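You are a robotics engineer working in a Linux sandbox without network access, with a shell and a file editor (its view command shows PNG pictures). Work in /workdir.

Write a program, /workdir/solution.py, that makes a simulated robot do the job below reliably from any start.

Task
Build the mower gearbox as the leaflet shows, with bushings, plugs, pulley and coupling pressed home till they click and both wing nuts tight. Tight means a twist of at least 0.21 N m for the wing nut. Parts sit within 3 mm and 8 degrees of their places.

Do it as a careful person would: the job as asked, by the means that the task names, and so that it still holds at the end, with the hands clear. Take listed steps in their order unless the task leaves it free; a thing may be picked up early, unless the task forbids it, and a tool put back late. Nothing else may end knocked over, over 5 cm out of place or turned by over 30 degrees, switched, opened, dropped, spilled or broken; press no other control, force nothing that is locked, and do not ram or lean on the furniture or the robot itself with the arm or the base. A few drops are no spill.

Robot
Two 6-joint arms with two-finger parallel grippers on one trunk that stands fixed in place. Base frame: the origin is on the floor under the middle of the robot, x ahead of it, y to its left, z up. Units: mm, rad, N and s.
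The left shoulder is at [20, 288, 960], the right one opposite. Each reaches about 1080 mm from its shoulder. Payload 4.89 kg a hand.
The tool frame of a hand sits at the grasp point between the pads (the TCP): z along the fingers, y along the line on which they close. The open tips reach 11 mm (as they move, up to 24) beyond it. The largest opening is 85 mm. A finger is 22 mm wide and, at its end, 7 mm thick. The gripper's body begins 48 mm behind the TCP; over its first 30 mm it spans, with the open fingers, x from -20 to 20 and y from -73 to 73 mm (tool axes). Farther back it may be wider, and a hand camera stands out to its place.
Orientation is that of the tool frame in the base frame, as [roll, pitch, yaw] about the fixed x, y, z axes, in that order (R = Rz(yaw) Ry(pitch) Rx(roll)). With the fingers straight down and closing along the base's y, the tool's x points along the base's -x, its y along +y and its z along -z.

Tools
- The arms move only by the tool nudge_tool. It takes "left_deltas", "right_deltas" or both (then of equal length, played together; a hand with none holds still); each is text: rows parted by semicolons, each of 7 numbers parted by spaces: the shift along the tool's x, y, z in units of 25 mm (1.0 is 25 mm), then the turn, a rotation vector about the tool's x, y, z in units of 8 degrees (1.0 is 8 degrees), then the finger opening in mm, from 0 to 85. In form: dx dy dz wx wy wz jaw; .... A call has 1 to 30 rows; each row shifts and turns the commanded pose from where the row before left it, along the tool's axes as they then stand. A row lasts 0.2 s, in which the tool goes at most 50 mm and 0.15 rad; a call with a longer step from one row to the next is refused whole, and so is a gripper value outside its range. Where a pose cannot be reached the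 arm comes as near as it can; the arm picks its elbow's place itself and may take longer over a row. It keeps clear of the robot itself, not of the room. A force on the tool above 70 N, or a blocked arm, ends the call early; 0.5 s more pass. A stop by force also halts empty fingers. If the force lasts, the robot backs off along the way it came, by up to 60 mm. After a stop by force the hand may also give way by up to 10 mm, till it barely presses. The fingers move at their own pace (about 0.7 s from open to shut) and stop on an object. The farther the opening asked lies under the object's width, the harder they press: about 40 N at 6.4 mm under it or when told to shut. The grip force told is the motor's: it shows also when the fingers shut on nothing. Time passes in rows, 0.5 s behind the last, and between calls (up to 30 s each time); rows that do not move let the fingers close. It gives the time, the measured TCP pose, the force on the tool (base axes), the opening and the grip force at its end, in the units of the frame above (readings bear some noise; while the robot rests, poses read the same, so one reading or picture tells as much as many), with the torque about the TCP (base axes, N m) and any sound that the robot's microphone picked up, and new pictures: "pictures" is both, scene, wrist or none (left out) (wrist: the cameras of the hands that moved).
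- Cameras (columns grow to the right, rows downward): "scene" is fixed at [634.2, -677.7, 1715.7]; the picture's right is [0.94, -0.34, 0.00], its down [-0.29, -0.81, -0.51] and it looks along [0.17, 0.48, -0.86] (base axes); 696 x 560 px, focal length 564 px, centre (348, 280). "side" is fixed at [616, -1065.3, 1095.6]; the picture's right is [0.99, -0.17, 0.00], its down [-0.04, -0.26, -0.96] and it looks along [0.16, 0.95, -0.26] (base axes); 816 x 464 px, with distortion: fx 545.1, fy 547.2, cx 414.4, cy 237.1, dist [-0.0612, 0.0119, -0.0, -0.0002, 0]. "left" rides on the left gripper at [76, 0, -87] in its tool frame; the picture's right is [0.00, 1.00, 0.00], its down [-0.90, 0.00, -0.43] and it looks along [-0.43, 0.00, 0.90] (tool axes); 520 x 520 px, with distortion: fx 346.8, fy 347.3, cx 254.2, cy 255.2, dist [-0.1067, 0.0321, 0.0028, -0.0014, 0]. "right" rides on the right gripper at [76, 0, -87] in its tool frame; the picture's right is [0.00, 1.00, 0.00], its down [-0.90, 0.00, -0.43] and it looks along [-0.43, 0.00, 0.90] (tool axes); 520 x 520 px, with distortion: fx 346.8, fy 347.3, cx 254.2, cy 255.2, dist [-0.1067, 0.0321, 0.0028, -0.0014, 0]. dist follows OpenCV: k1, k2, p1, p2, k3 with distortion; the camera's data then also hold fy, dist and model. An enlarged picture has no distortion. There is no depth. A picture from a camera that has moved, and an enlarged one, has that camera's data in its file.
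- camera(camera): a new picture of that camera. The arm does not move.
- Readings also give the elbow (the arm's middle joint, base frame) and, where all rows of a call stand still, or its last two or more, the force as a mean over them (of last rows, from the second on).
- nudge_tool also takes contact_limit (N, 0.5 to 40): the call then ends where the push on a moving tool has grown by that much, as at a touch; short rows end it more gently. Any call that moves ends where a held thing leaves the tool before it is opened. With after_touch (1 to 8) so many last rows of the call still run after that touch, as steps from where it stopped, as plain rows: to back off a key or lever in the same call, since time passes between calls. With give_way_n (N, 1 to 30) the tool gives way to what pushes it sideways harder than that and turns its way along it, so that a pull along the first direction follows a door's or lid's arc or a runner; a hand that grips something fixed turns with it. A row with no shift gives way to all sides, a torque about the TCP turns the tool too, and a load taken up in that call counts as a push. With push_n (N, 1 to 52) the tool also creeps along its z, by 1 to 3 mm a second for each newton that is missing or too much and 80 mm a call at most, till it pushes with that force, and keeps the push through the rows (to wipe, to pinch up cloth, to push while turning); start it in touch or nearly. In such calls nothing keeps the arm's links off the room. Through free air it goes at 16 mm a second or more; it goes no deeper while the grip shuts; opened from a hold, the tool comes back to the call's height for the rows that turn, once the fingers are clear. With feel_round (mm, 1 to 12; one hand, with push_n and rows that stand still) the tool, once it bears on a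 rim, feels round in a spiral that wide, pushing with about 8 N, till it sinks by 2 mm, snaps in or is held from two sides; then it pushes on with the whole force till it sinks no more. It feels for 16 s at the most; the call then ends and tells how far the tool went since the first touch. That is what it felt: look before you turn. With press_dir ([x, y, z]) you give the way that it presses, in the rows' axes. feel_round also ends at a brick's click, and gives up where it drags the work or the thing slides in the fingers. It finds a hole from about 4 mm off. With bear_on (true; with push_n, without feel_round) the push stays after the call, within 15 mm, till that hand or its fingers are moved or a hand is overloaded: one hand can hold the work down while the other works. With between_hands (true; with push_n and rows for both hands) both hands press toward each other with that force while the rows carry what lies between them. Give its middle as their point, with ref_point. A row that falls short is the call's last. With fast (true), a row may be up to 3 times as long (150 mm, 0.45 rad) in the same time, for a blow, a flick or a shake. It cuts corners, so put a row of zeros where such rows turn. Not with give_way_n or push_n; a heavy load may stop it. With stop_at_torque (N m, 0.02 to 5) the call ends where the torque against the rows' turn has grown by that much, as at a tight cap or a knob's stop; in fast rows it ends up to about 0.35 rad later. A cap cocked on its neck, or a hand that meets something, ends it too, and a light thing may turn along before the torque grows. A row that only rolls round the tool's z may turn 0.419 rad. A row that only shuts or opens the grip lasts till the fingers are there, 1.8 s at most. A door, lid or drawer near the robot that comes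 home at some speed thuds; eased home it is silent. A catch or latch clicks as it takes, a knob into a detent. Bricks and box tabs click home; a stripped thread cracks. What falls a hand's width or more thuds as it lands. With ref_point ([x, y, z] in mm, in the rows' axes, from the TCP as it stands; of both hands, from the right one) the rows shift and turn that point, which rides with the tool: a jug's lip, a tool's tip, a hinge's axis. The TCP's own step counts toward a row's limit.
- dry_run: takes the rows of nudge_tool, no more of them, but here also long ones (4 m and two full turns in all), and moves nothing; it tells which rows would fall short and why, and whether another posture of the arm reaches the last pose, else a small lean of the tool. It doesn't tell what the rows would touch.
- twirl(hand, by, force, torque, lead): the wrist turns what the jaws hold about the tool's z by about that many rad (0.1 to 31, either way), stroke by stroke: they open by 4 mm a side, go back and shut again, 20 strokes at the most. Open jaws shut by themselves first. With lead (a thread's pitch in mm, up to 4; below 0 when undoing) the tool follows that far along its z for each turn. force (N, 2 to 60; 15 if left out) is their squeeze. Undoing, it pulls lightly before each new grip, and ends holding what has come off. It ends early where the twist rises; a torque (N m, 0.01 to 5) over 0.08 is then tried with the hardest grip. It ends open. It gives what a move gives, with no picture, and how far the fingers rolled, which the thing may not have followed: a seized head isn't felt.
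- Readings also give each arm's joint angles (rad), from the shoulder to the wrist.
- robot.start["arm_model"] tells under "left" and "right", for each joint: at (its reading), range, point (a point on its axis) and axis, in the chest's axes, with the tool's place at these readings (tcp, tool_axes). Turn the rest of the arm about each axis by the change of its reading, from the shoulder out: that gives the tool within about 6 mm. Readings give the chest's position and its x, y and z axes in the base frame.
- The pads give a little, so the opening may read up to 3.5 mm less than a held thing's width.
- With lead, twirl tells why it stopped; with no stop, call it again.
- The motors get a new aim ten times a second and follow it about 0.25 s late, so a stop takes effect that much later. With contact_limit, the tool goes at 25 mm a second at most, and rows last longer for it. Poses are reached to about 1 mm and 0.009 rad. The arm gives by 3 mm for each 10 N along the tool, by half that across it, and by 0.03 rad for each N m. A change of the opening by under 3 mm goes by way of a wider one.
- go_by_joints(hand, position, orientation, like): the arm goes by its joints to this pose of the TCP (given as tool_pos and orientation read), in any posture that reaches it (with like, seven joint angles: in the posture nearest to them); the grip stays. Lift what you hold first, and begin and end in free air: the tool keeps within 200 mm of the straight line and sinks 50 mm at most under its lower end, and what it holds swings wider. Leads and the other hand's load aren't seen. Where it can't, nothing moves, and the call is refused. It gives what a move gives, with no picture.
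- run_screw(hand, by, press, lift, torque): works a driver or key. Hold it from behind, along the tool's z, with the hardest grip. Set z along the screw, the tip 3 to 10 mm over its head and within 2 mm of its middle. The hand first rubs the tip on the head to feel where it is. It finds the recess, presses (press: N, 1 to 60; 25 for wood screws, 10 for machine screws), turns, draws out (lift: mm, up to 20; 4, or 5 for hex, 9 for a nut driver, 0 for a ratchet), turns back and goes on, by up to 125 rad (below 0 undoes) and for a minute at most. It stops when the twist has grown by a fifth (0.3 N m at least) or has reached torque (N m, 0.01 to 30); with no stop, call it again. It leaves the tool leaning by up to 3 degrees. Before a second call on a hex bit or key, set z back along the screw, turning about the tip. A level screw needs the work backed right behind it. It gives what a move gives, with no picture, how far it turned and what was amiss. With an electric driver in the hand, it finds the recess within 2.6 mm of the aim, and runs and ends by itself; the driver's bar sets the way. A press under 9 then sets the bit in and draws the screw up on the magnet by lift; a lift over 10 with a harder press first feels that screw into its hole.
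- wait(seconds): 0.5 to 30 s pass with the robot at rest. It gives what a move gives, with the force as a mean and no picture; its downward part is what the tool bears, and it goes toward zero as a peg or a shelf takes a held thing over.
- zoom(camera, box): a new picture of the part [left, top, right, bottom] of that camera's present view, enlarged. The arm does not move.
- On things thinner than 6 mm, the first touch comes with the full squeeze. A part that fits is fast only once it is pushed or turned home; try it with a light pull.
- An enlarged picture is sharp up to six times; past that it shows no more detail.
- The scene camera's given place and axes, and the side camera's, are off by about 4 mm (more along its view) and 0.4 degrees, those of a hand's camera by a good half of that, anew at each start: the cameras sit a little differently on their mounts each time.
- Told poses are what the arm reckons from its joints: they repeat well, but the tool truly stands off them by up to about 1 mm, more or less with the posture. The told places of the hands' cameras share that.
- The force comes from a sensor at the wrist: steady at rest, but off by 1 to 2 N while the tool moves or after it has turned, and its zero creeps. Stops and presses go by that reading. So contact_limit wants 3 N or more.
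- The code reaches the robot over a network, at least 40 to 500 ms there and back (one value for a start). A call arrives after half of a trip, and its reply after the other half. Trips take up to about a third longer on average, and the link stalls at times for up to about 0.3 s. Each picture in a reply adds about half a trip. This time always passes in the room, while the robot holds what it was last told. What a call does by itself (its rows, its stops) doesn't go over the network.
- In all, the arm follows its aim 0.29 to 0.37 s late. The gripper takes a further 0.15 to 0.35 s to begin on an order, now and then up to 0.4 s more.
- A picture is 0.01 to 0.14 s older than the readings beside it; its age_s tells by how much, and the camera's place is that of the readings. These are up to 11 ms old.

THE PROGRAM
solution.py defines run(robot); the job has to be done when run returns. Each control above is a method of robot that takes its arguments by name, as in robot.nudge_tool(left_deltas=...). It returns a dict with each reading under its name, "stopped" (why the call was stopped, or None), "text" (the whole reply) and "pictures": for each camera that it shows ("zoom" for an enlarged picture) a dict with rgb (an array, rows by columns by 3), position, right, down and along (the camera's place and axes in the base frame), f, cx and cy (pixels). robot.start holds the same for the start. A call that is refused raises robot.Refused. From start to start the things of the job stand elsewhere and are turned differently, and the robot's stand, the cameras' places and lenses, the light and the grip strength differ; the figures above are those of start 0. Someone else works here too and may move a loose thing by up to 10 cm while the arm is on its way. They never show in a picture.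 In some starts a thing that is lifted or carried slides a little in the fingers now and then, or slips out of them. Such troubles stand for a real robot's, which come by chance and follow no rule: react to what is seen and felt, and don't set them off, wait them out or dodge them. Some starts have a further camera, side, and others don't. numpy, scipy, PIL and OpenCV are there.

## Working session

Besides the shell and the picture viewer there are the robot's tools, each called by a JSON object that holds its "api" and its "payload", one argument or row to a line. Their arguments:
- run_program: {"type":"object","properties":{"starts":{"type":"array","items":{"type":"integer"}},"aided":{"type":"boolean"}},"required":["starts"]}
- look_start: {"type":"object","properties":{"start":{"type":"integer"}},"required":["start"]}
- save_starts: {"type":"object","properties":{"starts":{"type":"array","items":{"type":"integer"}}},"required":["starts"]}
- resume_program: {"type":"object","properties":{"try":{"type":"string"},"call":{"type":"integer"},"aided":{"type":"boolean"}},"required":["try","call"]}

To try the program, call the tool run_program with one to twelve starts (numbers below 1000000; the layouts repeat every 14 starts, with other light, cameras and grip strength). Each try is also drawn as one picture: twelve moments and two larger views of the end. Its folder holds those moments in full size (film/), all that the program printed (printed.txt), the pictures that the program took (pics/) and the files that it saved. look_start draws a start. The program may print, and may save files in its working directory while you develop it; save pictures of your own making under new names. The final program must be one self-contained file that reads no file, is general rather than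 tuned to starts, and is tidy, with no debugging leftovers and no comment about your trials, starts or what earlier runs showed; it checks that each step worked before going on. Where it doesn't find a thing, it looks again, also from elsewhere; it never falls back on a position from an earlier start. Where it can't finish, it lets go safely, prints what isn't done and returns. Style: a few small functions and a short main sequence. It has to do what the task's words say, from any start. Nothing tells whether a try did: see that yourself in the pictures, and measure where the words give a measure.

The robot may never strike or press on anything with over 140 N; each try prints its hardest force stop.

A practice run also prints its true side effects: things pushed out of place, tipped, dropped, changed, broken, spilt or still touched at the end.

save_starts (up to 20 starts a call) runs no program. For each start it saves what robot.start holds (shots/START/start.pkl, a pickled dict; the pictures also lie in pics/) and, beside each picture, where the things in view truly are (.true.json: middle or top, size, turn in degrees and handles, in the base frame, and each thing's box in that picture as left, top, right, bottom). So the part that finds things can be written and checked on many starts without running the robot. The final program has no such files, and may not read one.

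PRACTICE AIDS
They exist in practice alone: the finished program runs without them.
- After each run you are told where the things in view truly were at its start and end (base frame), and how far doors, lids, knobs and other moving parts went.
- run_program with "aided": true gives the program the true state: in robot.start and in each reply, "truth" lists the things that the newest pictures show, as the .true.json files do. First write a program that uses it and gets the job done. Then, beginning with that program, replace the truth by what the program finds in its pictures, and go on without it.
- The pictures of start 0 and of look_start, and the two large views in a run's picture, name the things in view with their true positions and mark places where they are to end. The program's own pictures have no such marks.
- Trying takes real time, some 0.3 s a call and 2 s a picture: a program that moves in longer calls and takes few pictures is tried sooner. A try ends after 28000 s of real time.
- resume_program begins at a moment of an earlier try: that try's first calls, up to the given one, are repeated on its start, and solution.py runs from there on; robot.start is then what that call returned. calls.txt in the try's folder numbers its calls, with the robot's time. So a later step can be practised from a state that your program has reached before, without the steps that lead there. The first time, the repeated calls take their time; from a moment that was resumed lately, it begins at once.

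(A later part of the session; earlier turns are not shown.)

```bash
cd /workdir/dev; cat src/30_arm.py src/40_bench.py
```

```text
# ---------------------------------------------------------------- the arms

TOLD_MOUNT = np.array([[0, -0.9029, -0.4298, 76], [1, 0, 0, 0], [0, -0.4298, 0.9029, -87], [0, 0, 0, 1]])
PAD = 11.0
WRIST_BOX = np.array([[[-60, -125, -85], [60, 125, 60]]], float)
NOTHING = np.zeros((0, 3))
# spare: the mm of reach to spare. way: the arm's heading. roll: its wrist's. joint: where the forearm meets the wrist.
Posture = namedtuple("Posture", "spare way roll joint")


def down(yaw, lean=0.0):
    """The fingers down, closing across the yaw's heading and swung toward it by the lean."""
    return turn(z=yaw) @ turn(y=-lean) @ np.diag([-1.0, 1, -1, 1])


def slant(vector, yaw):
    """The angle from straight up to the vector, toward the yaw's heading."""
    return np.degrees(np.arctan2(vector @ turn(z=yaw)[:3, 0], vector[2]))


def yaw_and_lean(pose):
    yaw = heading(pose[:3, 1]) - 90
    return np.array([yaw, -slant(-pose[:3, 2], yaw)])


def tip_depth(opening):
    """How far the fingertips reach beyond the TCP."""
    return np.interp(opening, (25, 40, 55, 70, 85), (24, 22.5, 20, 16.3, 10.9))


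def hand_boxes(inner, outer, margin):
    """The low and high corners, in the tool's frame, of what the hand fills while its opening
    goes from inner to outer. The margin counts once at the fingertips and more farther back."""
    tip, near, far = tip_depth(inner), inner / 2, outer / 2
    finger = [(-PAD, near, tip - 7, PAD, far + 7, tip, 1), (-PAD, near, tip - 36, PAD, far + 13, tip - 7, 1),
              (-14, near + 4, tip - 50, 14, far + 26, tip - 34, 1.5), (-20, near + 4, -52, 20, far + 41, tip - 50, 2)]
    body = [(-20, -75, -80, 20, 75, -46, 2), (-38, -45, -300, 38, 45, -75, 3),
            (-57, -17, -118, -33, 17, -78, 3), (30, -20, -125, 100, 20, -76, 3)]
    parts = np.array(finger + [(x0, -y1, z0, x1, -y0, z1, k) for x0, y0, z0, x1, y1, z1, k in finger] + body)
    grown = margin * parts[:, 6:]
    return np.stack([parts[:, :3] - grown * (1, 0, 0) - grown * (0, 1, 0) * (parts[:, 1:2] < 0),
                     parts[:, 3:6] + grown * (1, 0, 0) + grown * (0, 1, 0) * (parts[:, 4:5] > 0)], 1)


def corners(boxes):
    return np.stack([boxes[..., pick, range(3)] for pick in itertools.product((0, 1), repeat=3)], -2)


def headroom(pose, boxes, tops, table=TABLE):
    """How far boxes at this pose could sink before they meet the table or one of the points."""
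    outline = carried(pose, corners(boxes).reshape(-1, 3))
    low, high = outline.min(0), outline.max(0)
    near = carried(inv(pose), tops[((tops[:, :2] > low[:2]) & (tops[:, :2] < high[:2])).all(1)])
    crossings = (boxes[:, :, None] - near) / (pose[2, :3] + 1e-9)
    enter, leave = crossings.min(1).max(2), crossings.max(1).min(2)
    return enter[enter < leave].min(initial=low[2] - table)


def camera_pose(picture):
    pose = shift(*picture["position"])
    pose[:3, :3] = np.array([picture["right"], picture["down"], picture["along"]]).T
    return pose


class Arm:
    """One arm with its gripper and its camera. Every move sets out from the measured pose."""

    def __init__(self, robot, side, sounds):
        self.robot, self.side, self.sounds = robot, side, sounds
        self.sign = 1 if side == "right" else -1
        self.shoulder = np.array([60.0, -420 * self.sign, 960])
        self.home = shift(450, -450 * self.sign, 1050) @ down(0)
        self.lens = robot.start["pictures"][side]
        self.mount, self.offset, self.white = np.eye(4), np.zeros(3), None
        self.gaps = [(camera_pose(self.lens) @ inv(TOLD_MOUNT))[:3, 3] - robot.start[f"{side}_tool_pos"]]
        self.jaw, self.held = 85.0, None
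        self.note(robot.start)

    def note(self, reply):
        self.reading = np.array(reply[f"{self.side}_tool_pos"])
        self.pose = shift(*(self.reading + np.median(self.gaps[-9:], axis=0) + self.offset))
        self.pose[:3, :3] = Rotation.from_euler("xyz", reply[f"{self.side}_orientation"]).as_matrix()
        self.width, self.torque = reply[f"{self.side}_grip_width"], np.array(reply[f"{self.side}_torque"])
        self.force = np.array(reply[f"{self.side}_contact_force"])
        self.listen(reply)

    def listen(self, reply):
        for line in reply["text"].splitlines():
            if line.startswith("heard"):
                self.sounds.update(re.findall(r"\w+", line))

    @property
    def load(self):
        """The held part as it lies in the base frame."""
        return Thing(self.held.kind, self.pose @ self.held.pose)

    def hold(self, part):
        self.held = Thing(part.kind, inv(self.pose) @ part.pose)

    def posture(self, pose):
        """How the arm stands with its tool at this pose."""
        wrist = pose[:3, 3] - 242 * pose[:3, 2] - self.shoulder
        way = heading(wrist) - self.sign * np.degrees(np.arcsin(133.3 / max(norm(wrist[:2]), 134)))
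        across = turn(z=way)[:3, 1]
        link = unit(np.cross(across, pose[:3, 2]))
        roll = np.degrees(np.arctan2(pose[:3, 1] @ link, pose[:3, 0] @ link))
        joint, offset = wrist + 99.9 * link, self.sign * 133.3 * across
        return Posture(817 - norm(joint - offset), way, roll, self.shoulder + joint - offset / 2)

    def reaches(self, pose, rise=0.0, tops=NOTHING):
        """Whether the arm gets to the pose, and from there straight up by the rise, with its wrist in the clear."""
        spare, way, roll, joint = self.posture(pose)
        return (abs(roll) < 168 and min(spare, self.posture(shift(z=rise) @ pose).spare) > 7
                and (joint[2] > TABLE + 200 or headroom(shift(*joint) @ turn(z=way), WRIST_BOX, tops) > 0))

    def bearing(self, pose):
        """The pose's place, yaw and lean, with the yaw counted the way round that the wrist goes."""
        (yaw, lean), (_, way, roll, _) = yaw_and_lean(pose), self.posture(pose)
        return np.r_[pose[:3, 3], way + roll + wrapped(yaw - way - roll), lean]

    def send(self, rows, **options):
        """Runs the rows. Returns whether they ran to their end."""
        for k in range(0, len(rows), 30):
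            text = "; ".join(" ".join(f"{value:.5f}" for value in row) for row in rows[k:k + 30])
            reply = self.robot.nudge_tool(**{f"{self.side}_deltas": text}, **options)
            self.note(reply)
            log(self, reply)  # dev
            if self.held and self.width < 3:
                part, self.held = self.load, None
                raise Lost(part)
            if reply["stopped"]:
                return False
        return True

    def rows(self, poses, stride):
        """The rows that lead from each pose to the next; a pose given twice makes a pause."""
        rows = []
        for start, end in zip(poses, poses[1:]):
            move, spin = end[:3, 3] - start[:3, 3], start[:3, :3].T @ turn_between(start, end)
            count = int(max(norm(move) / stride, norm(spin) / 8)) + 1
            for k in range(count):
                axes = (start @ turn(*spin * k / count))[:3, :3]
                rows.append([*axes.T @ move / count / 25, *spin / count / 8, self.jaw])
        return rows

    def go(self, pose, stride=25.0, **options):
        """Goes straight to the pose and settles there."""
        return self.send(self.rows([self.pose, pose, pose], stride), **options)

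    def carry(self, pose):
        """Brings the held part straight to this pose."""
        return self.go(pose @ inv(self.held.pose), 8.0)

    def roll(self, angle, stride, **options):
        """Turns the fingers clockwise, as seen from above."""
        count = int(abs(angle) / stride) + 1
        return self.send([[0, 0, 0, 0, 0, angle / count / 8, self.jaw]] * count, **options)

    def rise(self, by):
        return self.go(shift(z=by) @ self.pose, 12.0)

    def sink(self, by, limit, stride=4.0):
        """Goes down, but no farther than to a touch of this force."""
        return self.go(shift(z=-by) @ self.pose, stride, contact_limit=limit)

    def grip(self, jaw):
        self.jaw = jaw
        self.send([[0] * 6 + [jaw]])

    def let_go(self):
        self.held = None
        self.grip(min(self.width + 8, 85))

    def way_to(self, goal):
        """Closely spaced poses from here to the goal, drawn in where they would be out of reach."""
        marks = np.linspace(self.bearing(self.pose), self.bearing(goal), 13)
        for mark in marks[1:-1]:
            while self.posture(shift(*mark[:3] + 40 * UP) @ down(*mark[3:])).spare < 7 and mark[0] > 300:
                mark[:2] -= 5 * unit(mark[:2] - self.shoulder[:2])
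        steps = np.diff(marks, axis=0)
        run = np.r_[0, np.cumsum(np.maximum(norm(steps[:, :2], axis=1) / 24, norm(steps[:, 3:], axis=1) / 7.5) + 1e-6)]
        at = np.linspace(0, run[-1], int(run[-1]) + 2)
        return [shift(*mark[:3]) @ down(*mark[3:]) for mark in np.array([np.interp(at, run, c) for c in marks.T]).T]

    def travel(self, goal, tops, jaw=None):
        """Goes up, over everything on the way, and down to the goal. The jaw is set once it is up."""
        widths = (self.width, self.width if jaw is None else jaw)
        boxes = hand_boxes(min(widths), max(widths), 5)
        if self.held:
            load = self.held.points()
            boxes = np.vstack([boxes, [[load.min(0) - (8, 8, 0), load.max(0) + (8, 8, 0)]]])
        way = self.way_to(goal)
        heights = maximum_filter1d([pose[2, 3] + max(0, 15 - headroom(pose, boxes, tops)) for pose in way], 3)
        heights = [max(heights - 20 * np.abs(np.arange(len(way)) - k)) for k in range(len(way))]
        way = [shift(z=z - pose[2, 3]) @ pose for pose, z in zip(way, heights)]
        rows = self.rows([self.pose, way[0], way[0]], 15.0)
        self.jaw = self.jaw if jaw is None else jaw
        arrived = self.send(rows + self.rows(way + way[-1:], 33.0) + self.rows([way[-1], goal, goal], 20.0))
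        if not arrived or norm((self.pose - goal)[:3, 3]) > 8:
            raise Mishap(f"the {self.side} arm was stopped on its way")

    def box_round(self, points):
        """The square of the camera's picture that holds these points."""
        lens, seen = self.lens, carried(inv(self.pose @ TOLD_MOUNT @ self.mount), points)
        rays = np.clip(seen[:, :2] / np.maximum(seen[:, 2:], 1), -0.8, 0.8)
        pixels = rays * (1 + lens["dist"][0] * (rays ** 2).sum(1, keepdims=True)) * lens["f"] + (lens["cx"], lens["cy"])
        size = min(lens["rgb"].shape[:2])
        half = np.clip(np.ptp(pixels, axis=0).max() / 2, size / 12 + 1, size / 2 - 20)
        middle = np.clip((pixels.min(0) + pixels.max(0)) / 2, half, size - half)
        return [int(value) for value in np.r_[middle - half, middle + half]]

    def look(self, points):
        """A picture of these points, with the fingers blotted out."""
        reply = self.robot.zoom(camera=self.side, box=self.box_round(points))
        self.listen(reply)
        picture = reply["pictures"]["zoom"]
        told = camera_pose(picture)
        self.gaps.append((told @ inv(TOLD_MOUNT))[:3, 3] - self.reading)
        told = shift(*self.offset) @ told
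        self.pose = told @ inv(TOLD_MOUNT)
        view = View(picture, told @ self.mount, self.white)
        self.white = view.white
        fingers = hand_boxes(self.width, self.width, 0.5)[:8]
        fingers[:, 0, 0] = 0
        for finger in corners(fingers):
            view.blot(carried(self.pose, finger))
        keep_view(self, view, reply)  # dev
        return view

# ---------------------------------------------------------------- the bench

COUNTS = {"bushing": 4, "pinion": 1, "pin": 2, "gear": 2, "spacer": 2, "output": 1, "gasket": 1, "cover": 1,
          "nut": 2, "plug": 2, "pulley": 1, "coupling": 1}
BIG_THINGS = {  # where to look first, the pose to try there, and how far the thing may be turned from it
    "base": ((870, -200), turn(z=-90), 25), "rack": ((930, -330), turn(z=-90), 45),
    "leaflet": ((1050, -50), np.eye(4), 25), "gasket": ((900, 200), shift(z=14), 90), "cover": ((800, 220), np.eye(4), 90),
}
SMALL_THINGS = [kind for kind in COUNTS if kind not in ("pin", *BIG_THINGS)]
CELLS = [np.array([x, y, TABLE]) for row, y in enumerate((-570, -360, -150, 60, 270))
         for x in (690, 860, 1030)[::1 - 2 * (row % 2)]]
SEEN = 0.38


class Bench:
    """The arms and all that is known to be on the table."""

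    def __init__(self, robot):
        self.sounds = Counter()
        self.arms = [Arm(robot, side, self.sounds) for side in ("right", "left")]
        self.busy = self.arms[0]
        self.fixtures = {}   # by kind: what stays where it is
        self.built = {}      # by step: the parts on their seats
        self.loose = []      # the parts still to be taken
        self.ghosts = []     # what a closer look or a grip has shown not to be there
        self.failed = []     # the grips that did not work
        self.last_seen = {}  # by kind: where a missing part was

    @property
    def fixed(self):
        return [*self.fixtures.values(), *self.built.values()]

    @property
    def things(self):
        return self.fixed + self.loose

    def missing(self, kind):
        return sum(thing.kind == kind for thing in self.things) < COUNTS[kind]

    def forget(self, thing):
        self.loose.remove(thing)
        self.ghosts.append(thing)
        self.last_seen[thing.kind] = thing.middle

    def tops(self, but=None):
        """The highest point over each bit of the table that something covers."""
        points = np.vstack([[0, 0, 0]] + [thing.points() for thing in self.things if thing is not but])
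        points = points[np.argsort(-points[:, 2])]
        return points[np.unique(np.round(points[:, :2] / 2) @ (1, 4096), return_index=True)[1]]

    def travel(self, arm, goal, jaw=None):
        """Takes the arm to the goal, once the other one is out of the way."""
        if arm is not self.busy:
            self.busy.travel(self.busy.home, self.tops())
            self.busy = arm
        arm.travel(goal, self.tops(), jaw)

    def hover(self, arm, pose, jaw, least):
        """Takes the hand over this pose, clear of all that it will pass between."""
        clear = headroom(pose, hand_boxes(0, jaw, 5), self.tops())
        self.travel(arm, shift(z=max(least, 16 - clear)) @ pose, jaw)


def square(centre, reach):
    return centre + grid(reach, reach).reshape(-1, 3)


def on_table(point):
    return np.r_[point[:2], TABLE]


def viewpoint(bench, point, distance, yaw, lean, arms):
    """An arm and a pose, near this yaw and lean, from which its camera has the point in the middle."""
    arms = arms or sorted(bench.arms, key=lambda arm: norm(point - arm.shoulder) - 60 * (arm is bench.busy))
    tops, boxes = bench.tops(), hand_boxes(85, 85, 5)
    changes = itertools.product((0, -25, 25, -50, 50), range(0, 41, 8), range(len(arms)), (0, 30, 60))
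    for more_yaw, more_lean, k, farther in sorted(changes, key=lambda change: np.abs(change) @ (1, 1, 20, 0.2)):
        axes = down(yaw + more_yaw, lean + more_lean)
        pose = shift(*point - (axes @ TOLD_MOUNT @ shift(z=distance + farther))[:3, 3]) @ axes
        if arms[k].reaches(pose) and headroom(pose, boxes, tops) > 12:
            return arms[k], pose
    return None, None


def look_at(bench, point, distance, reach, yaw=0.0, lean=0.0, arms=None):
    """A view of the square round the point, or None where no camera gets there."""
    arm, pose = viewpoint(bench, point, distance, yaw, lean, arms)
    if arm is None:
        return None
    with contextlib.suppress(Mishap):
        bench.travel(arm, pose, 85)
        return arm.look(point + square(0, reach) @ (arm.pose @ TOLD_MOUNT)[:3, :3].T)


def find_big(bench, kind):
    """Finds one of the large things in a wide view, from elsewhere if that leaves doubt."""
    place, stance, swing = BIG_THINGS[kind]
    best = Thing(kind, stance, 0.0)
    for move, yaw in (((0, 0), 0), ((-120, -80), 20), ((0, 150), -25), ((0, -150), 25), ((80, 0), -25)):
        point = on_table(np.add(place, move))
        view = look_at(bench, point, 520, 300, yaw, 8)
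        guesses = candidates(view, Thing(kind, shift(*point) @ stance), 220, 6, swing, least=0.15)[:3] if view else []
        best = best_of([best] + [locate(view, locate(view, guess, 9, 3), 4) for guess in guesses])
        say("big", best)  # dev
        if best.score > 0.45:
            break
    if best.score < 0.3:
        raise Trouble(f"the {kind} was not found")
    return best


def calibrate(bench, arm, things):
    """Looks at the things from all sides to learn how the arm's camera sits; the base comes first.
    Returns the things as measured, with the base standing where it was known to."""
    outlooks = [(205, yaw, 0) for yaw in (-135, -45, 45, 135)] + [(260, 0, 28), (420, 0, 0)]
    shots = []
    for k, thing in reversed(list(enumerate(things))):
        for distance, yaw, lean in outlooks if k == len(things) - 1 else outlooks[1:3]:
            view = look_at(bench, on_table(thing.middle) + 35 * UP, distance, 80, yaw, lean, [arm])
            shots += [(view, k)] if view else []
    arm.mount, measured = adjust_mount(shots, things)
    offset = (things[0].pose - measured[0].pose)[:3, 3] * (UP if len(things) == 1 else 1)
    arm.offset += offset
    arm.pose = shift(*offset) @ arm.pose
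    say("mount", arm.side, arm.mount[:3, 3], turn_between(np.eye(4), arm.mount), offset, len(shots))  # dev
    return [thing.moved(offset) for thing in measured]


def same_spot(a, b):
    return norm((a.middle - b.middle)[:2]) < 0.8 * max(a.span, b.span, 10)


def take_stock(bench, found):
    """Adds the best of what was found to the loose things, but none twice and none too many."""
    for thing in sorted(found, key=lambda thing: -thing.score - 0.2 * (thing.kind == "gear")):
        doubt = 0.1 * sum(ghost.kind == thing.kind and same_spot(thing, ghost) for ghost in bench.ghosts)
        taken = [] if thing.sure else bench.loose + [other for other in bench.fixed if other.kind == thing.kind]
        if thing.score - doubt > SEEN and bench.missing(thing.kind) and not any(same_spot(thing, other) for other in taken):
            bench.loose.append(thing)
            say("stock", thing) if bench.built or bench.ghosts or bench.last_seen else None  # dev


def sweep(bench, cells, yaw, known):
    """Looks over the cells for small parts that stand upright."""
    found = []
    for cell in cells:
        view = look_at(bench, cell, 420, 143, yaw)
        for kind in SMALL_THINGS if view else ():
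            found += detect(view, Thing(kind, shift(*cell)), 135, 2.2, COUNTS[kind] + 1, known)
    return found


def look_round(bench, kind, point, distance, reach):
    """The stray edges round the point, as they show from three sides."""
    views = [look_at(bench, point, distance, reach, yaw) for yaw in (0, 70, -70)]
    return [Strays(view, kind, bench.things, point) for view in views if view]


def examine(bench, kind, place):
    """Looks for a part that lies any way round the place, and checks from close by what it finds."""
    shape, known = SHAPES[kind], bench.things
    distance, reach = (520, 220) if kind in BIG_THINGS else (420, 130)
    strays = look_round(bench, kind, place, distance, reach + shape.size / 2)
    guesses = any_way(strays, kind, place, reach) if strays else []
    for stray, stance in itertools.product(strays[:2], shape.stances):
        guesses += detect(stray.view, Thing(kind, shift(*place) @ stance), reach, reach / 60, 1, known)
    best = best_match(strays, guesses, known) if guesses else None
    say("examined", place, best, getattr(best, "parts", 0), show=best and (strays[0].view, best))  # dev
    if best and best.score > 0.27:
        strays = look_round(bench, kind, best.middle, 190 + shape.size, 25 + shape.size) or strays
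        guesses = [climb(strays, guess, 1.2, guess.neighbours(known, 0)) for guess in unlike(guesses, 5) if same_spot(guess, best)]
        best = polish(strays, best_match(strays, guesses + [best], known), known)
        say("checked", best, show=(strays[0].view, best))  # dev
        take_stock(bench, [best])


def search(bench, kind):
    """Looks for a missing part: round where it was last seen, then all over, and at last for everything anew."""
    say("search", kind, bench.last_seen.get(kind))  # dev
    near = on_table(bench.last_seen.get(kind, CELLS[4]))
    cells = CELLS[::2] if kind in BIG_THINGS else CELLS
    for place in [near] + sorted(cells, key=lambda cell: norm(cell - near)):
        examine(bench, kind, place)
        if not bench.missing(kind):
            return
    found = sweep(bench, CELLS, 60, bench.fixed)
    bench.loose, bench.ghosts = [thing for thing in bench.loose if thing.sure or thing.kind not in SMALL_THINGS], []
    take_stock(bench, found)


def survey(bench):
    """Finds everything on the table and sets both cameras true."""
    (right, left), fixtures = bench.arms, bench.fixtures
    left.travel(left.home, bench.tops())
    for kind in ("base", "rack", "leaflet"):
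        fixtures[kind] = find_big(bench, kind)
    bench.loose = [Thing("pin", fixtures["rack"].pose @ hole @ shift(z=6)) for hole in RACK_HOLES[2:]]
    fixtures["base"] = calibrate(bench, right, [fixtures["base"]])[0]
    found = sweep(bench, CELLS[:9], 0, bench.things)
    bench.loose += [find_big(bench, "gasket"), find_big(bench, "cover")]
    fixtures["stand"] = Thing("stand", shift(z=-14) @ bench.loose[-2].pose)
    bench.loose[-1] = calibrate(bench, left, [fixtures["base"], bench.loose[-1]])[1]
    take_stock(bench, found + sweep(bench, CELLS[9:], 0, bench.things))
    for kind in filter(bench.missing, COUNTS):
        search(bench, kind)
```

```bash
cd /workdir/dev; cat src/50_plan.py src/90_dev.py
```

```text
# ---------------------------------------------------------------- planning

# band: the stretch of the part's axis that the pads may cover. mouth: where, over the table, its foot meets
# what guides it. low, high: how far over its seat it is let go at best and at worst. press: the force that
# clicks it home. gap: how far the fingertips part to press on it without touching a pin in its middle.
Handling = namedtuple("Handling", "band mouth low high press gap", defaults=(0, 0))
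HANDLING = {
    "bushing": Handling((11, 21), 34, 9, 14, press=10, gap=13),
    "pinion": Handling((60, 83), 37, -1, 6),
    "pin": Handling((48, 66), 37, -1, 6),
    "gear": Handling((11.5, 21), 82, 0, 5, gap=14),
    "spacer": Handling((2, 11), 82, 1, 20, gap=13),
    "output": Handling((62, 83), 37, -1, 6),
    "gasket": Handling((-3, 1.5), 91, 1, 18),
    "cover": Handling((36, 48), 91, -1, 2.5),
    "nut": Handling((2, 14), 91, 4.5, 10),
    "plug": Handling((7.5, 14.6), 89.5, 1.5, 4, press=12),
    "pulley": Handling((20, 27), 99, 3, 13, press=9),
    "coupling": Handling((13, 22), 99, 8, 17, press=24),
}
GASKET_GRIPS = [(turn(z=half) @ at, cost) for half in (0, 180) for at, cost in
                [(shift(x, 36.35), 0) for x in (-36, 36)]
                + [(shift(1.5 * PITCH) @ turn(z=-a) @ shift(y=36.35), 25) for a in (30, 60, 90, 120, 150)]]
LEANS = np.arange(-65, 66, 5)
Target = namedtuple("Target", "point tilt facings low high")
Plan = namedtuple("Plan", "part target arm grip width spare goal drop")


def is_lying(thing):
    return 50 < tilt(thing.pose) < 130


def pinch_points(thing, target):
    """Where the fingertips' edge may cross the thing, with the hand's yaw there and what that costs.
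    To be moved as it is, a lying thing may be taken by its ends, or so that it swings round as the fingers shut."""
    (low, high), axis = HANDLING[thing.kind].band, thing.pose[:3, 2]
    if is_lying(thing) and thing.kind != "gasket":
        shares = (0.8,) if thing.kind == "nut" else (0, 0.3, 0.6)
        grips = [(carried(thing.pose, UP * (low + share * (high - low))), 0, 40 * share) for share in shares]
        grips += [(thing.middle, 0, 30)] * int(target.point[2] == TABLE)
        if target.tilt is None:
            grips += [(thing.middle, off, 30 + abs(off)) for off in (20, -20, 40, -40)]
            grips += [(thing.middle + aside * np.cross(axis, UP), 90, 40 + abs(aside)) for aside in (0, 7, -7)]
        return [(point, heading(axis) + off + half, cost) for point, off, cost in grips for half in (0, 180)]
    depth = low if axis[2] > 0 else np.clip(thing.shape.height - 13, 1.5, low)
    point = thing.middle + np.sign(axis[2]) * axis * (depth - thing.shape.height / 2)
    if thing.kind == "gasket":
        places = [(thing.pose @ at, cost) for at, cost in GASKET_GRIPS]
        grips = [(at[:3, 3] + UP * max(low, TABLE + 0.2 - at[2, 3]), heading(at[:3, 0]) + half, cost) for at, cost in places for half in (0, 180)]
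    elif thing.shape.symmetry == 180:
        yaws = (0, 90, 180, 270) if thing.kind == "nut" else (0, 180)
        grips = [(point, heading(thing.pose[:3, 0]) + yaw, yaw % 180 / 2) for yaw in yaws]
    else:
        grips = [(point, yaw, 0) for yaw in range(0, 360, 15)]
    return [(point, yaw, cost + 150 * max(0, abs(axis @ turn(z=yaw)[:3, 1]) - 0.05)) for point, yaw, cost in grips]


def pinch(thing, point, yaw, lean):
    """The pose of the fingertips' middle for this grip. Leaning, they take the thing near their lower corner;
    to a thing that stands askew they bank, so that the pads meet it squarely."""
    if is_lying(thing):
        sine, room = abs(np.sin(np.radians(lean))), point[2] - thing.points()[:, 2].min() - 1.5
        aside = np.clip(PAD - room / max(sine, 0.01), 0, PAD - 2)
        return shift(*point) @ down(yaw, lean) @ shift(-np.sign(lean) * aside, 0, np.clip(room - PAD * sine, 0, 4))
    up = thing.pose[:3, 2] * np.sign(thing.pose[2, 2])
    sine, bank = np.sin(np.radians(lean + slant(up, yaw))), slant(up, yaw - 90)
    aside = min(7, 14 * abs(sine))
    axes = turn(*turn(z=yaw)[:3, 0] * bank * (abs(bank) > 3)) @ down(yaw, lean)
    return shift(*point + up * (PAD - aside) * abs(sine)) @ axes @ shift(-np.sign(sine) * aside)


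def squared(thing, tips):
    """The thing as it lies once the pads have shut on it, unless they take it by its ends."""
    axis, across = thing.pose[:3, 2], tips[:3, 1]
    if abs(axis @ across) > 0.9:
        return thing
    spin = unit(np.cross(across, axis)) * np.degrees(np.arcsin(axis @ across))
    return Thing(thing.kind, shift(*tips[:3, 3]) @ turn(*spin) @ shift(*-tips[:3, 3]) @ thing.pose)


def girth(thing, tips):
    """From where to where, along the closing line, the thing lies between pads with these tips."""
    x, y, z = carried(inv(tips), thing.points()).T
    between = y[(np.abs(x) < PAD) & (z < 0) & (z > -37) & (np.abs(y) < (8 if thing.kind == "gasket" else 45))]
    return (between.min(), between.max()) if len(between) else (0, 0)


def either_way(thing):
    """The thing, and turned end for end if that makes no difference to it."""
    flipped = Thing(thing.kind, thing.pose @ shift(z=thing.shape.height) @ turn(x=180))
    return [thing, flipped] if thing.shape.two_way and is_lying(thing) else [thing]


def lean_cost(lean):
    return abs(lean) * (0.5 if lean > 0 else 0.75) + lean ** 2 / 100


def grip_options(bench, thing, target):
    """The arms, grips and margins with which the thing could be brought to the target's tilt, cheapest first."""
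    options, as_it_is = [], target.tilt is None
    hides_its_seat = target.point[2] > TABLE and thing.shape.height < 40
    for part in either_way(thing):
        for (point, yaw, cost), lean in itertools.product(pinch_points(part, target), LEANS):
            swings = [0] if as_it_is else {wrapped(slant(part.pose[:3, 2], yaw) - side) for side in (-target.tilt, target.tilt)}
            for swing, arm, margin in itertools.product(swings, bench.arms, (4.0, 1.5)):
                effort = abs(wrapped(yaw - yaw_and_lean(arm.pose)[0])) / 30 + 6 * (arm is not bench.busy) + 14 * (margin < 3)
                if (-20 if hides_its_seat else LEANS[0]) <= lean + swing <= LEANS[-1]:
                    options.append((cost + effort + lean_cost(lean) + lean_cost(lean + swing),
                                    arm, margin, part, point, yaw, lean, lean + swing))
    return [option[1:] for option in sorted(options, key=lambda option: option[0])]


def end_poses(part, grip, end_lean, target):
    """The hand's poses in which the part so gripped is at the target, the least turned first."""
    held = Thing(part.kind, down(0, end_lean) @ inv(grip) @ part.pose)
    foot = np.r_[held.middle[:2], held.points()[:, 2].min()]
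    facing = heading(held.pose[:3, 2 if is_lying(held) else 0])
    yaws = np.arange(0, 360, 15) if target.facings is None else np.array(target.facings) - facing
    return [shift(*target.point) @ turn(z=yaw) @ shift(*-foot) @ down(0, end_lean)
            for yaw in sorted(yaws, key=lambda yaw: abs(wrapped(yaw - yaw_and_lean(grip)[0])) + abs(wrapped(yaw)) / 2)]


def hand_room(pose, width, spare, margin, tops):
    """The headroom of a hand that opens by the spare from this width; its tips need no margin to the table."""
    return headroom(pose, hand_boxes(width, width + 2 * spare, margin), tops, TABLE - margin * abs(pose[2, 0]))


def plan_move(bench, thing, target):
    """The best way to take the thing to the target, or None."""
    tops, drops = bench.tops(thing), {}
    rise = min(max(target.point[2] + 90 - TABLE, 90), 840 - target.point[2] + 25)

    def drop_at(arm, pose, width, margin):
        key = (arm.side, margin, round(width), *np.round(pose[:3].ravel(), 1))
        if key not in drops:
            drops[key] = max(target.low, 0.8 - hand_room(pose, width, 4, margin, tops)) if arm.reaches(pose, rise, tops) else np.inf
        return drops[key]

    for arm, margin, part, point, yaw, lean, end_lean in grip_options(bench, thing, target):
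        tips = pinch(part, point, yaw, lean)
        if not arm.reaches(tips @ shift(z=-24), 60, tops):
            continue
        low, high = girth(part, tips)
        width, spare = high - low, margin + 2.5
        grip = tips @ shift(y=(low + high) / 2, z=-tip_depth(width))
        lift = max(0, 0.1 - hand_room(grip, width, spare, margin, tops)) if 4 < width < 70 else np.inf
        if lift > 2 * is_lying(part) or any(is_near(grip, failed, 8, 20) for failed in bench.failed):
            continue
        part, grip = squared(part, tips), shift(z=lift) @ grip
        for goal in end_poses(part, grip, end_lean, target):
            drop = drop_at(arm, goal, width, margin)
            if drop <= max(target.low, target.high - 1.5):
                return Plan(part, target, arm, grip, width, spare, goal, drop)
    return None


def free_spots(bench, thing):
    """Places on the table before the base with room for the thing and the hand, the handiest first."""
    base, tops = bench.fixtures["base"].middle, bench.tops(thing)
    spots = (np.r_[base[:2], TABLE] + (-65, -50, 0) + grid((80, 340), 20)).reshape(-1, 3)
    room = cKDTree(tops[:, :2]).query(spots[:, :2])[0] - thing.shape.size
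    cost = norm((spots - base)[:, :2] + (130, 0), axis=1) + 0.5 * norm(spots - thing.middle, axis=1) - 6 * np.minimum(room, 50)
    chosen = []
    for spot in spots[room > 8][np.argsort(cost[room > 8])]:
        if all(norm(spot - other) > 70 for other in chosen):
            chosen.append(spot)
    return chosen[:4]


def way_stations(bench, thing):
    """Where to set the thing down if it cannot go to its seat at once: upright, else on its side,
    else so far round that it falls upright, else as it is."""
    slopes = [tilt(pose) for pose in thing.shape.stances if 45 < tilt(pose) < tilt(thing.pose) - 20][:1]
    slopes += [60] * int(tilt(thing.pose) > 130)
    drops = {0: 0.5 if thing.shape.height > 40 else 5.5, 60: 20}
    return [Target(spot, slope, None if slope == 0 else (180, 150, 210), -1, drops.get(slope, 4))
            for slope in [0, *slopes, None] for spot in free_spots(bench, thing)]


def plan_for(bench, thing, seat):
    """The plan that takes the thing to its seat, or else to a way station."""
    plan = plan_move(bench, thing, seat)
    for target in () if plan else way_stations(bench, thing):
        plan = plan or plan_move(bench, thing, target)
    if plan is None:
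        raise Trouble(f"no hand can take the {thing.kind}")
    say("plan", thing, plan.arm.side, yaw_and_lean(plan.grip), yaw_and_lean(plan.goal), (plan.width, plan.spare, plan.drop), "seat" if plan.target is seat else plan.target.point)  # dev
    return plan


# ---------------------------------------------------------------- dev
import pickle, time
def print_log(*words):
    with open("log.txt", "a") as f: print(*words, file=f)


DEV = dict(n=0, clock=0, truth=[], bench=None, k=0)
np.set_printoptions(precision=2, suppress=True, linewidth=200)


def log(arm, reply):
    DEV["clock"] = reply["clock"]
    if reply["stopped"] and "changed by as much" not in reply["stopped"] and "torque grew" not in reply["stopped"]:
        print_log("   stop:", reply["stopped"][:150], arm.pose[:3, 3], "w", arm.width)
    for line in reply["text"].splitlines():
        if line.startswith("heard"): print_log("   ", line)


def keep_view(arm, view, reply):
    DEV["n"] += 1; view.n = DEV["n"]; DEV["truth"] = reply.get("truth") or []
    rec = dict(T=view.pose, tool=arm.pose, side=arm.side, width=arm.width, white=view.white, f=view.f, lens=view.lens, truth=DEV["truth"],
               png=cv2.imencode(".png", view.rgb)[1], held=arm.held and (arm.held.kind, arm.held.pose),
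               fixed=[(t.kind, t.pose) for t in DEV["bench"].fixed], loose=[(t.kind, t.pose) for t in DEV["bench"].loose])
    pickle.dump(rec, open("v%03d.pkl" % view.n, "wb"))


def brief(x):
    if isinstance(x, Thing): return "%s(%.1f %.1f %.1f y%.0f t%.0f s%.2f)" % (x.kind, *x.pose[:3, 3], heading(x.pose[:3, 0]), tilt(x.pose), x.score)
    if isinstance(x, float): return "%.1f" % x
    if isinstance(x, np.ndarray): return "[" + " ".join("%.1f" % v for v in x.ravel()) + "]"
    if isinstance(x, tuple): return "(" + " ".join("%.2f" % v if isinstance(v, float) else brief(v) for v in x) + ")"
    return str(x)


def say(*words, show=None):
    print_log("%4.0f" % DEV["clock"], *map(brief, words), "v%d" % show[0].n if show else "")
    if show:
        with open("shown.pkl", "ab") as f: pickle.dump((words[0], show[0].n, show[1].kind, show[1].pose, show[1].score), f)


def dev_start(bench):
    DEV["bench"] = bench


def dev_survey(bench):
    say("survey", *[t for t in bench.things], "cpu %.0f" % time.process_time())



def dev_end(bench):
    import resource; say("END", dict(bench.sounds), "cpu %.0f" % time.process_time(), "rss", resource.getrusage(0).ru_maxrss // 1024)
    print("END", DEV["clock"], DEV.get("drops"), len(bench.built), dict(snap=bench.sounds["snap"], pop=bench.sounds["pop"]))
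```

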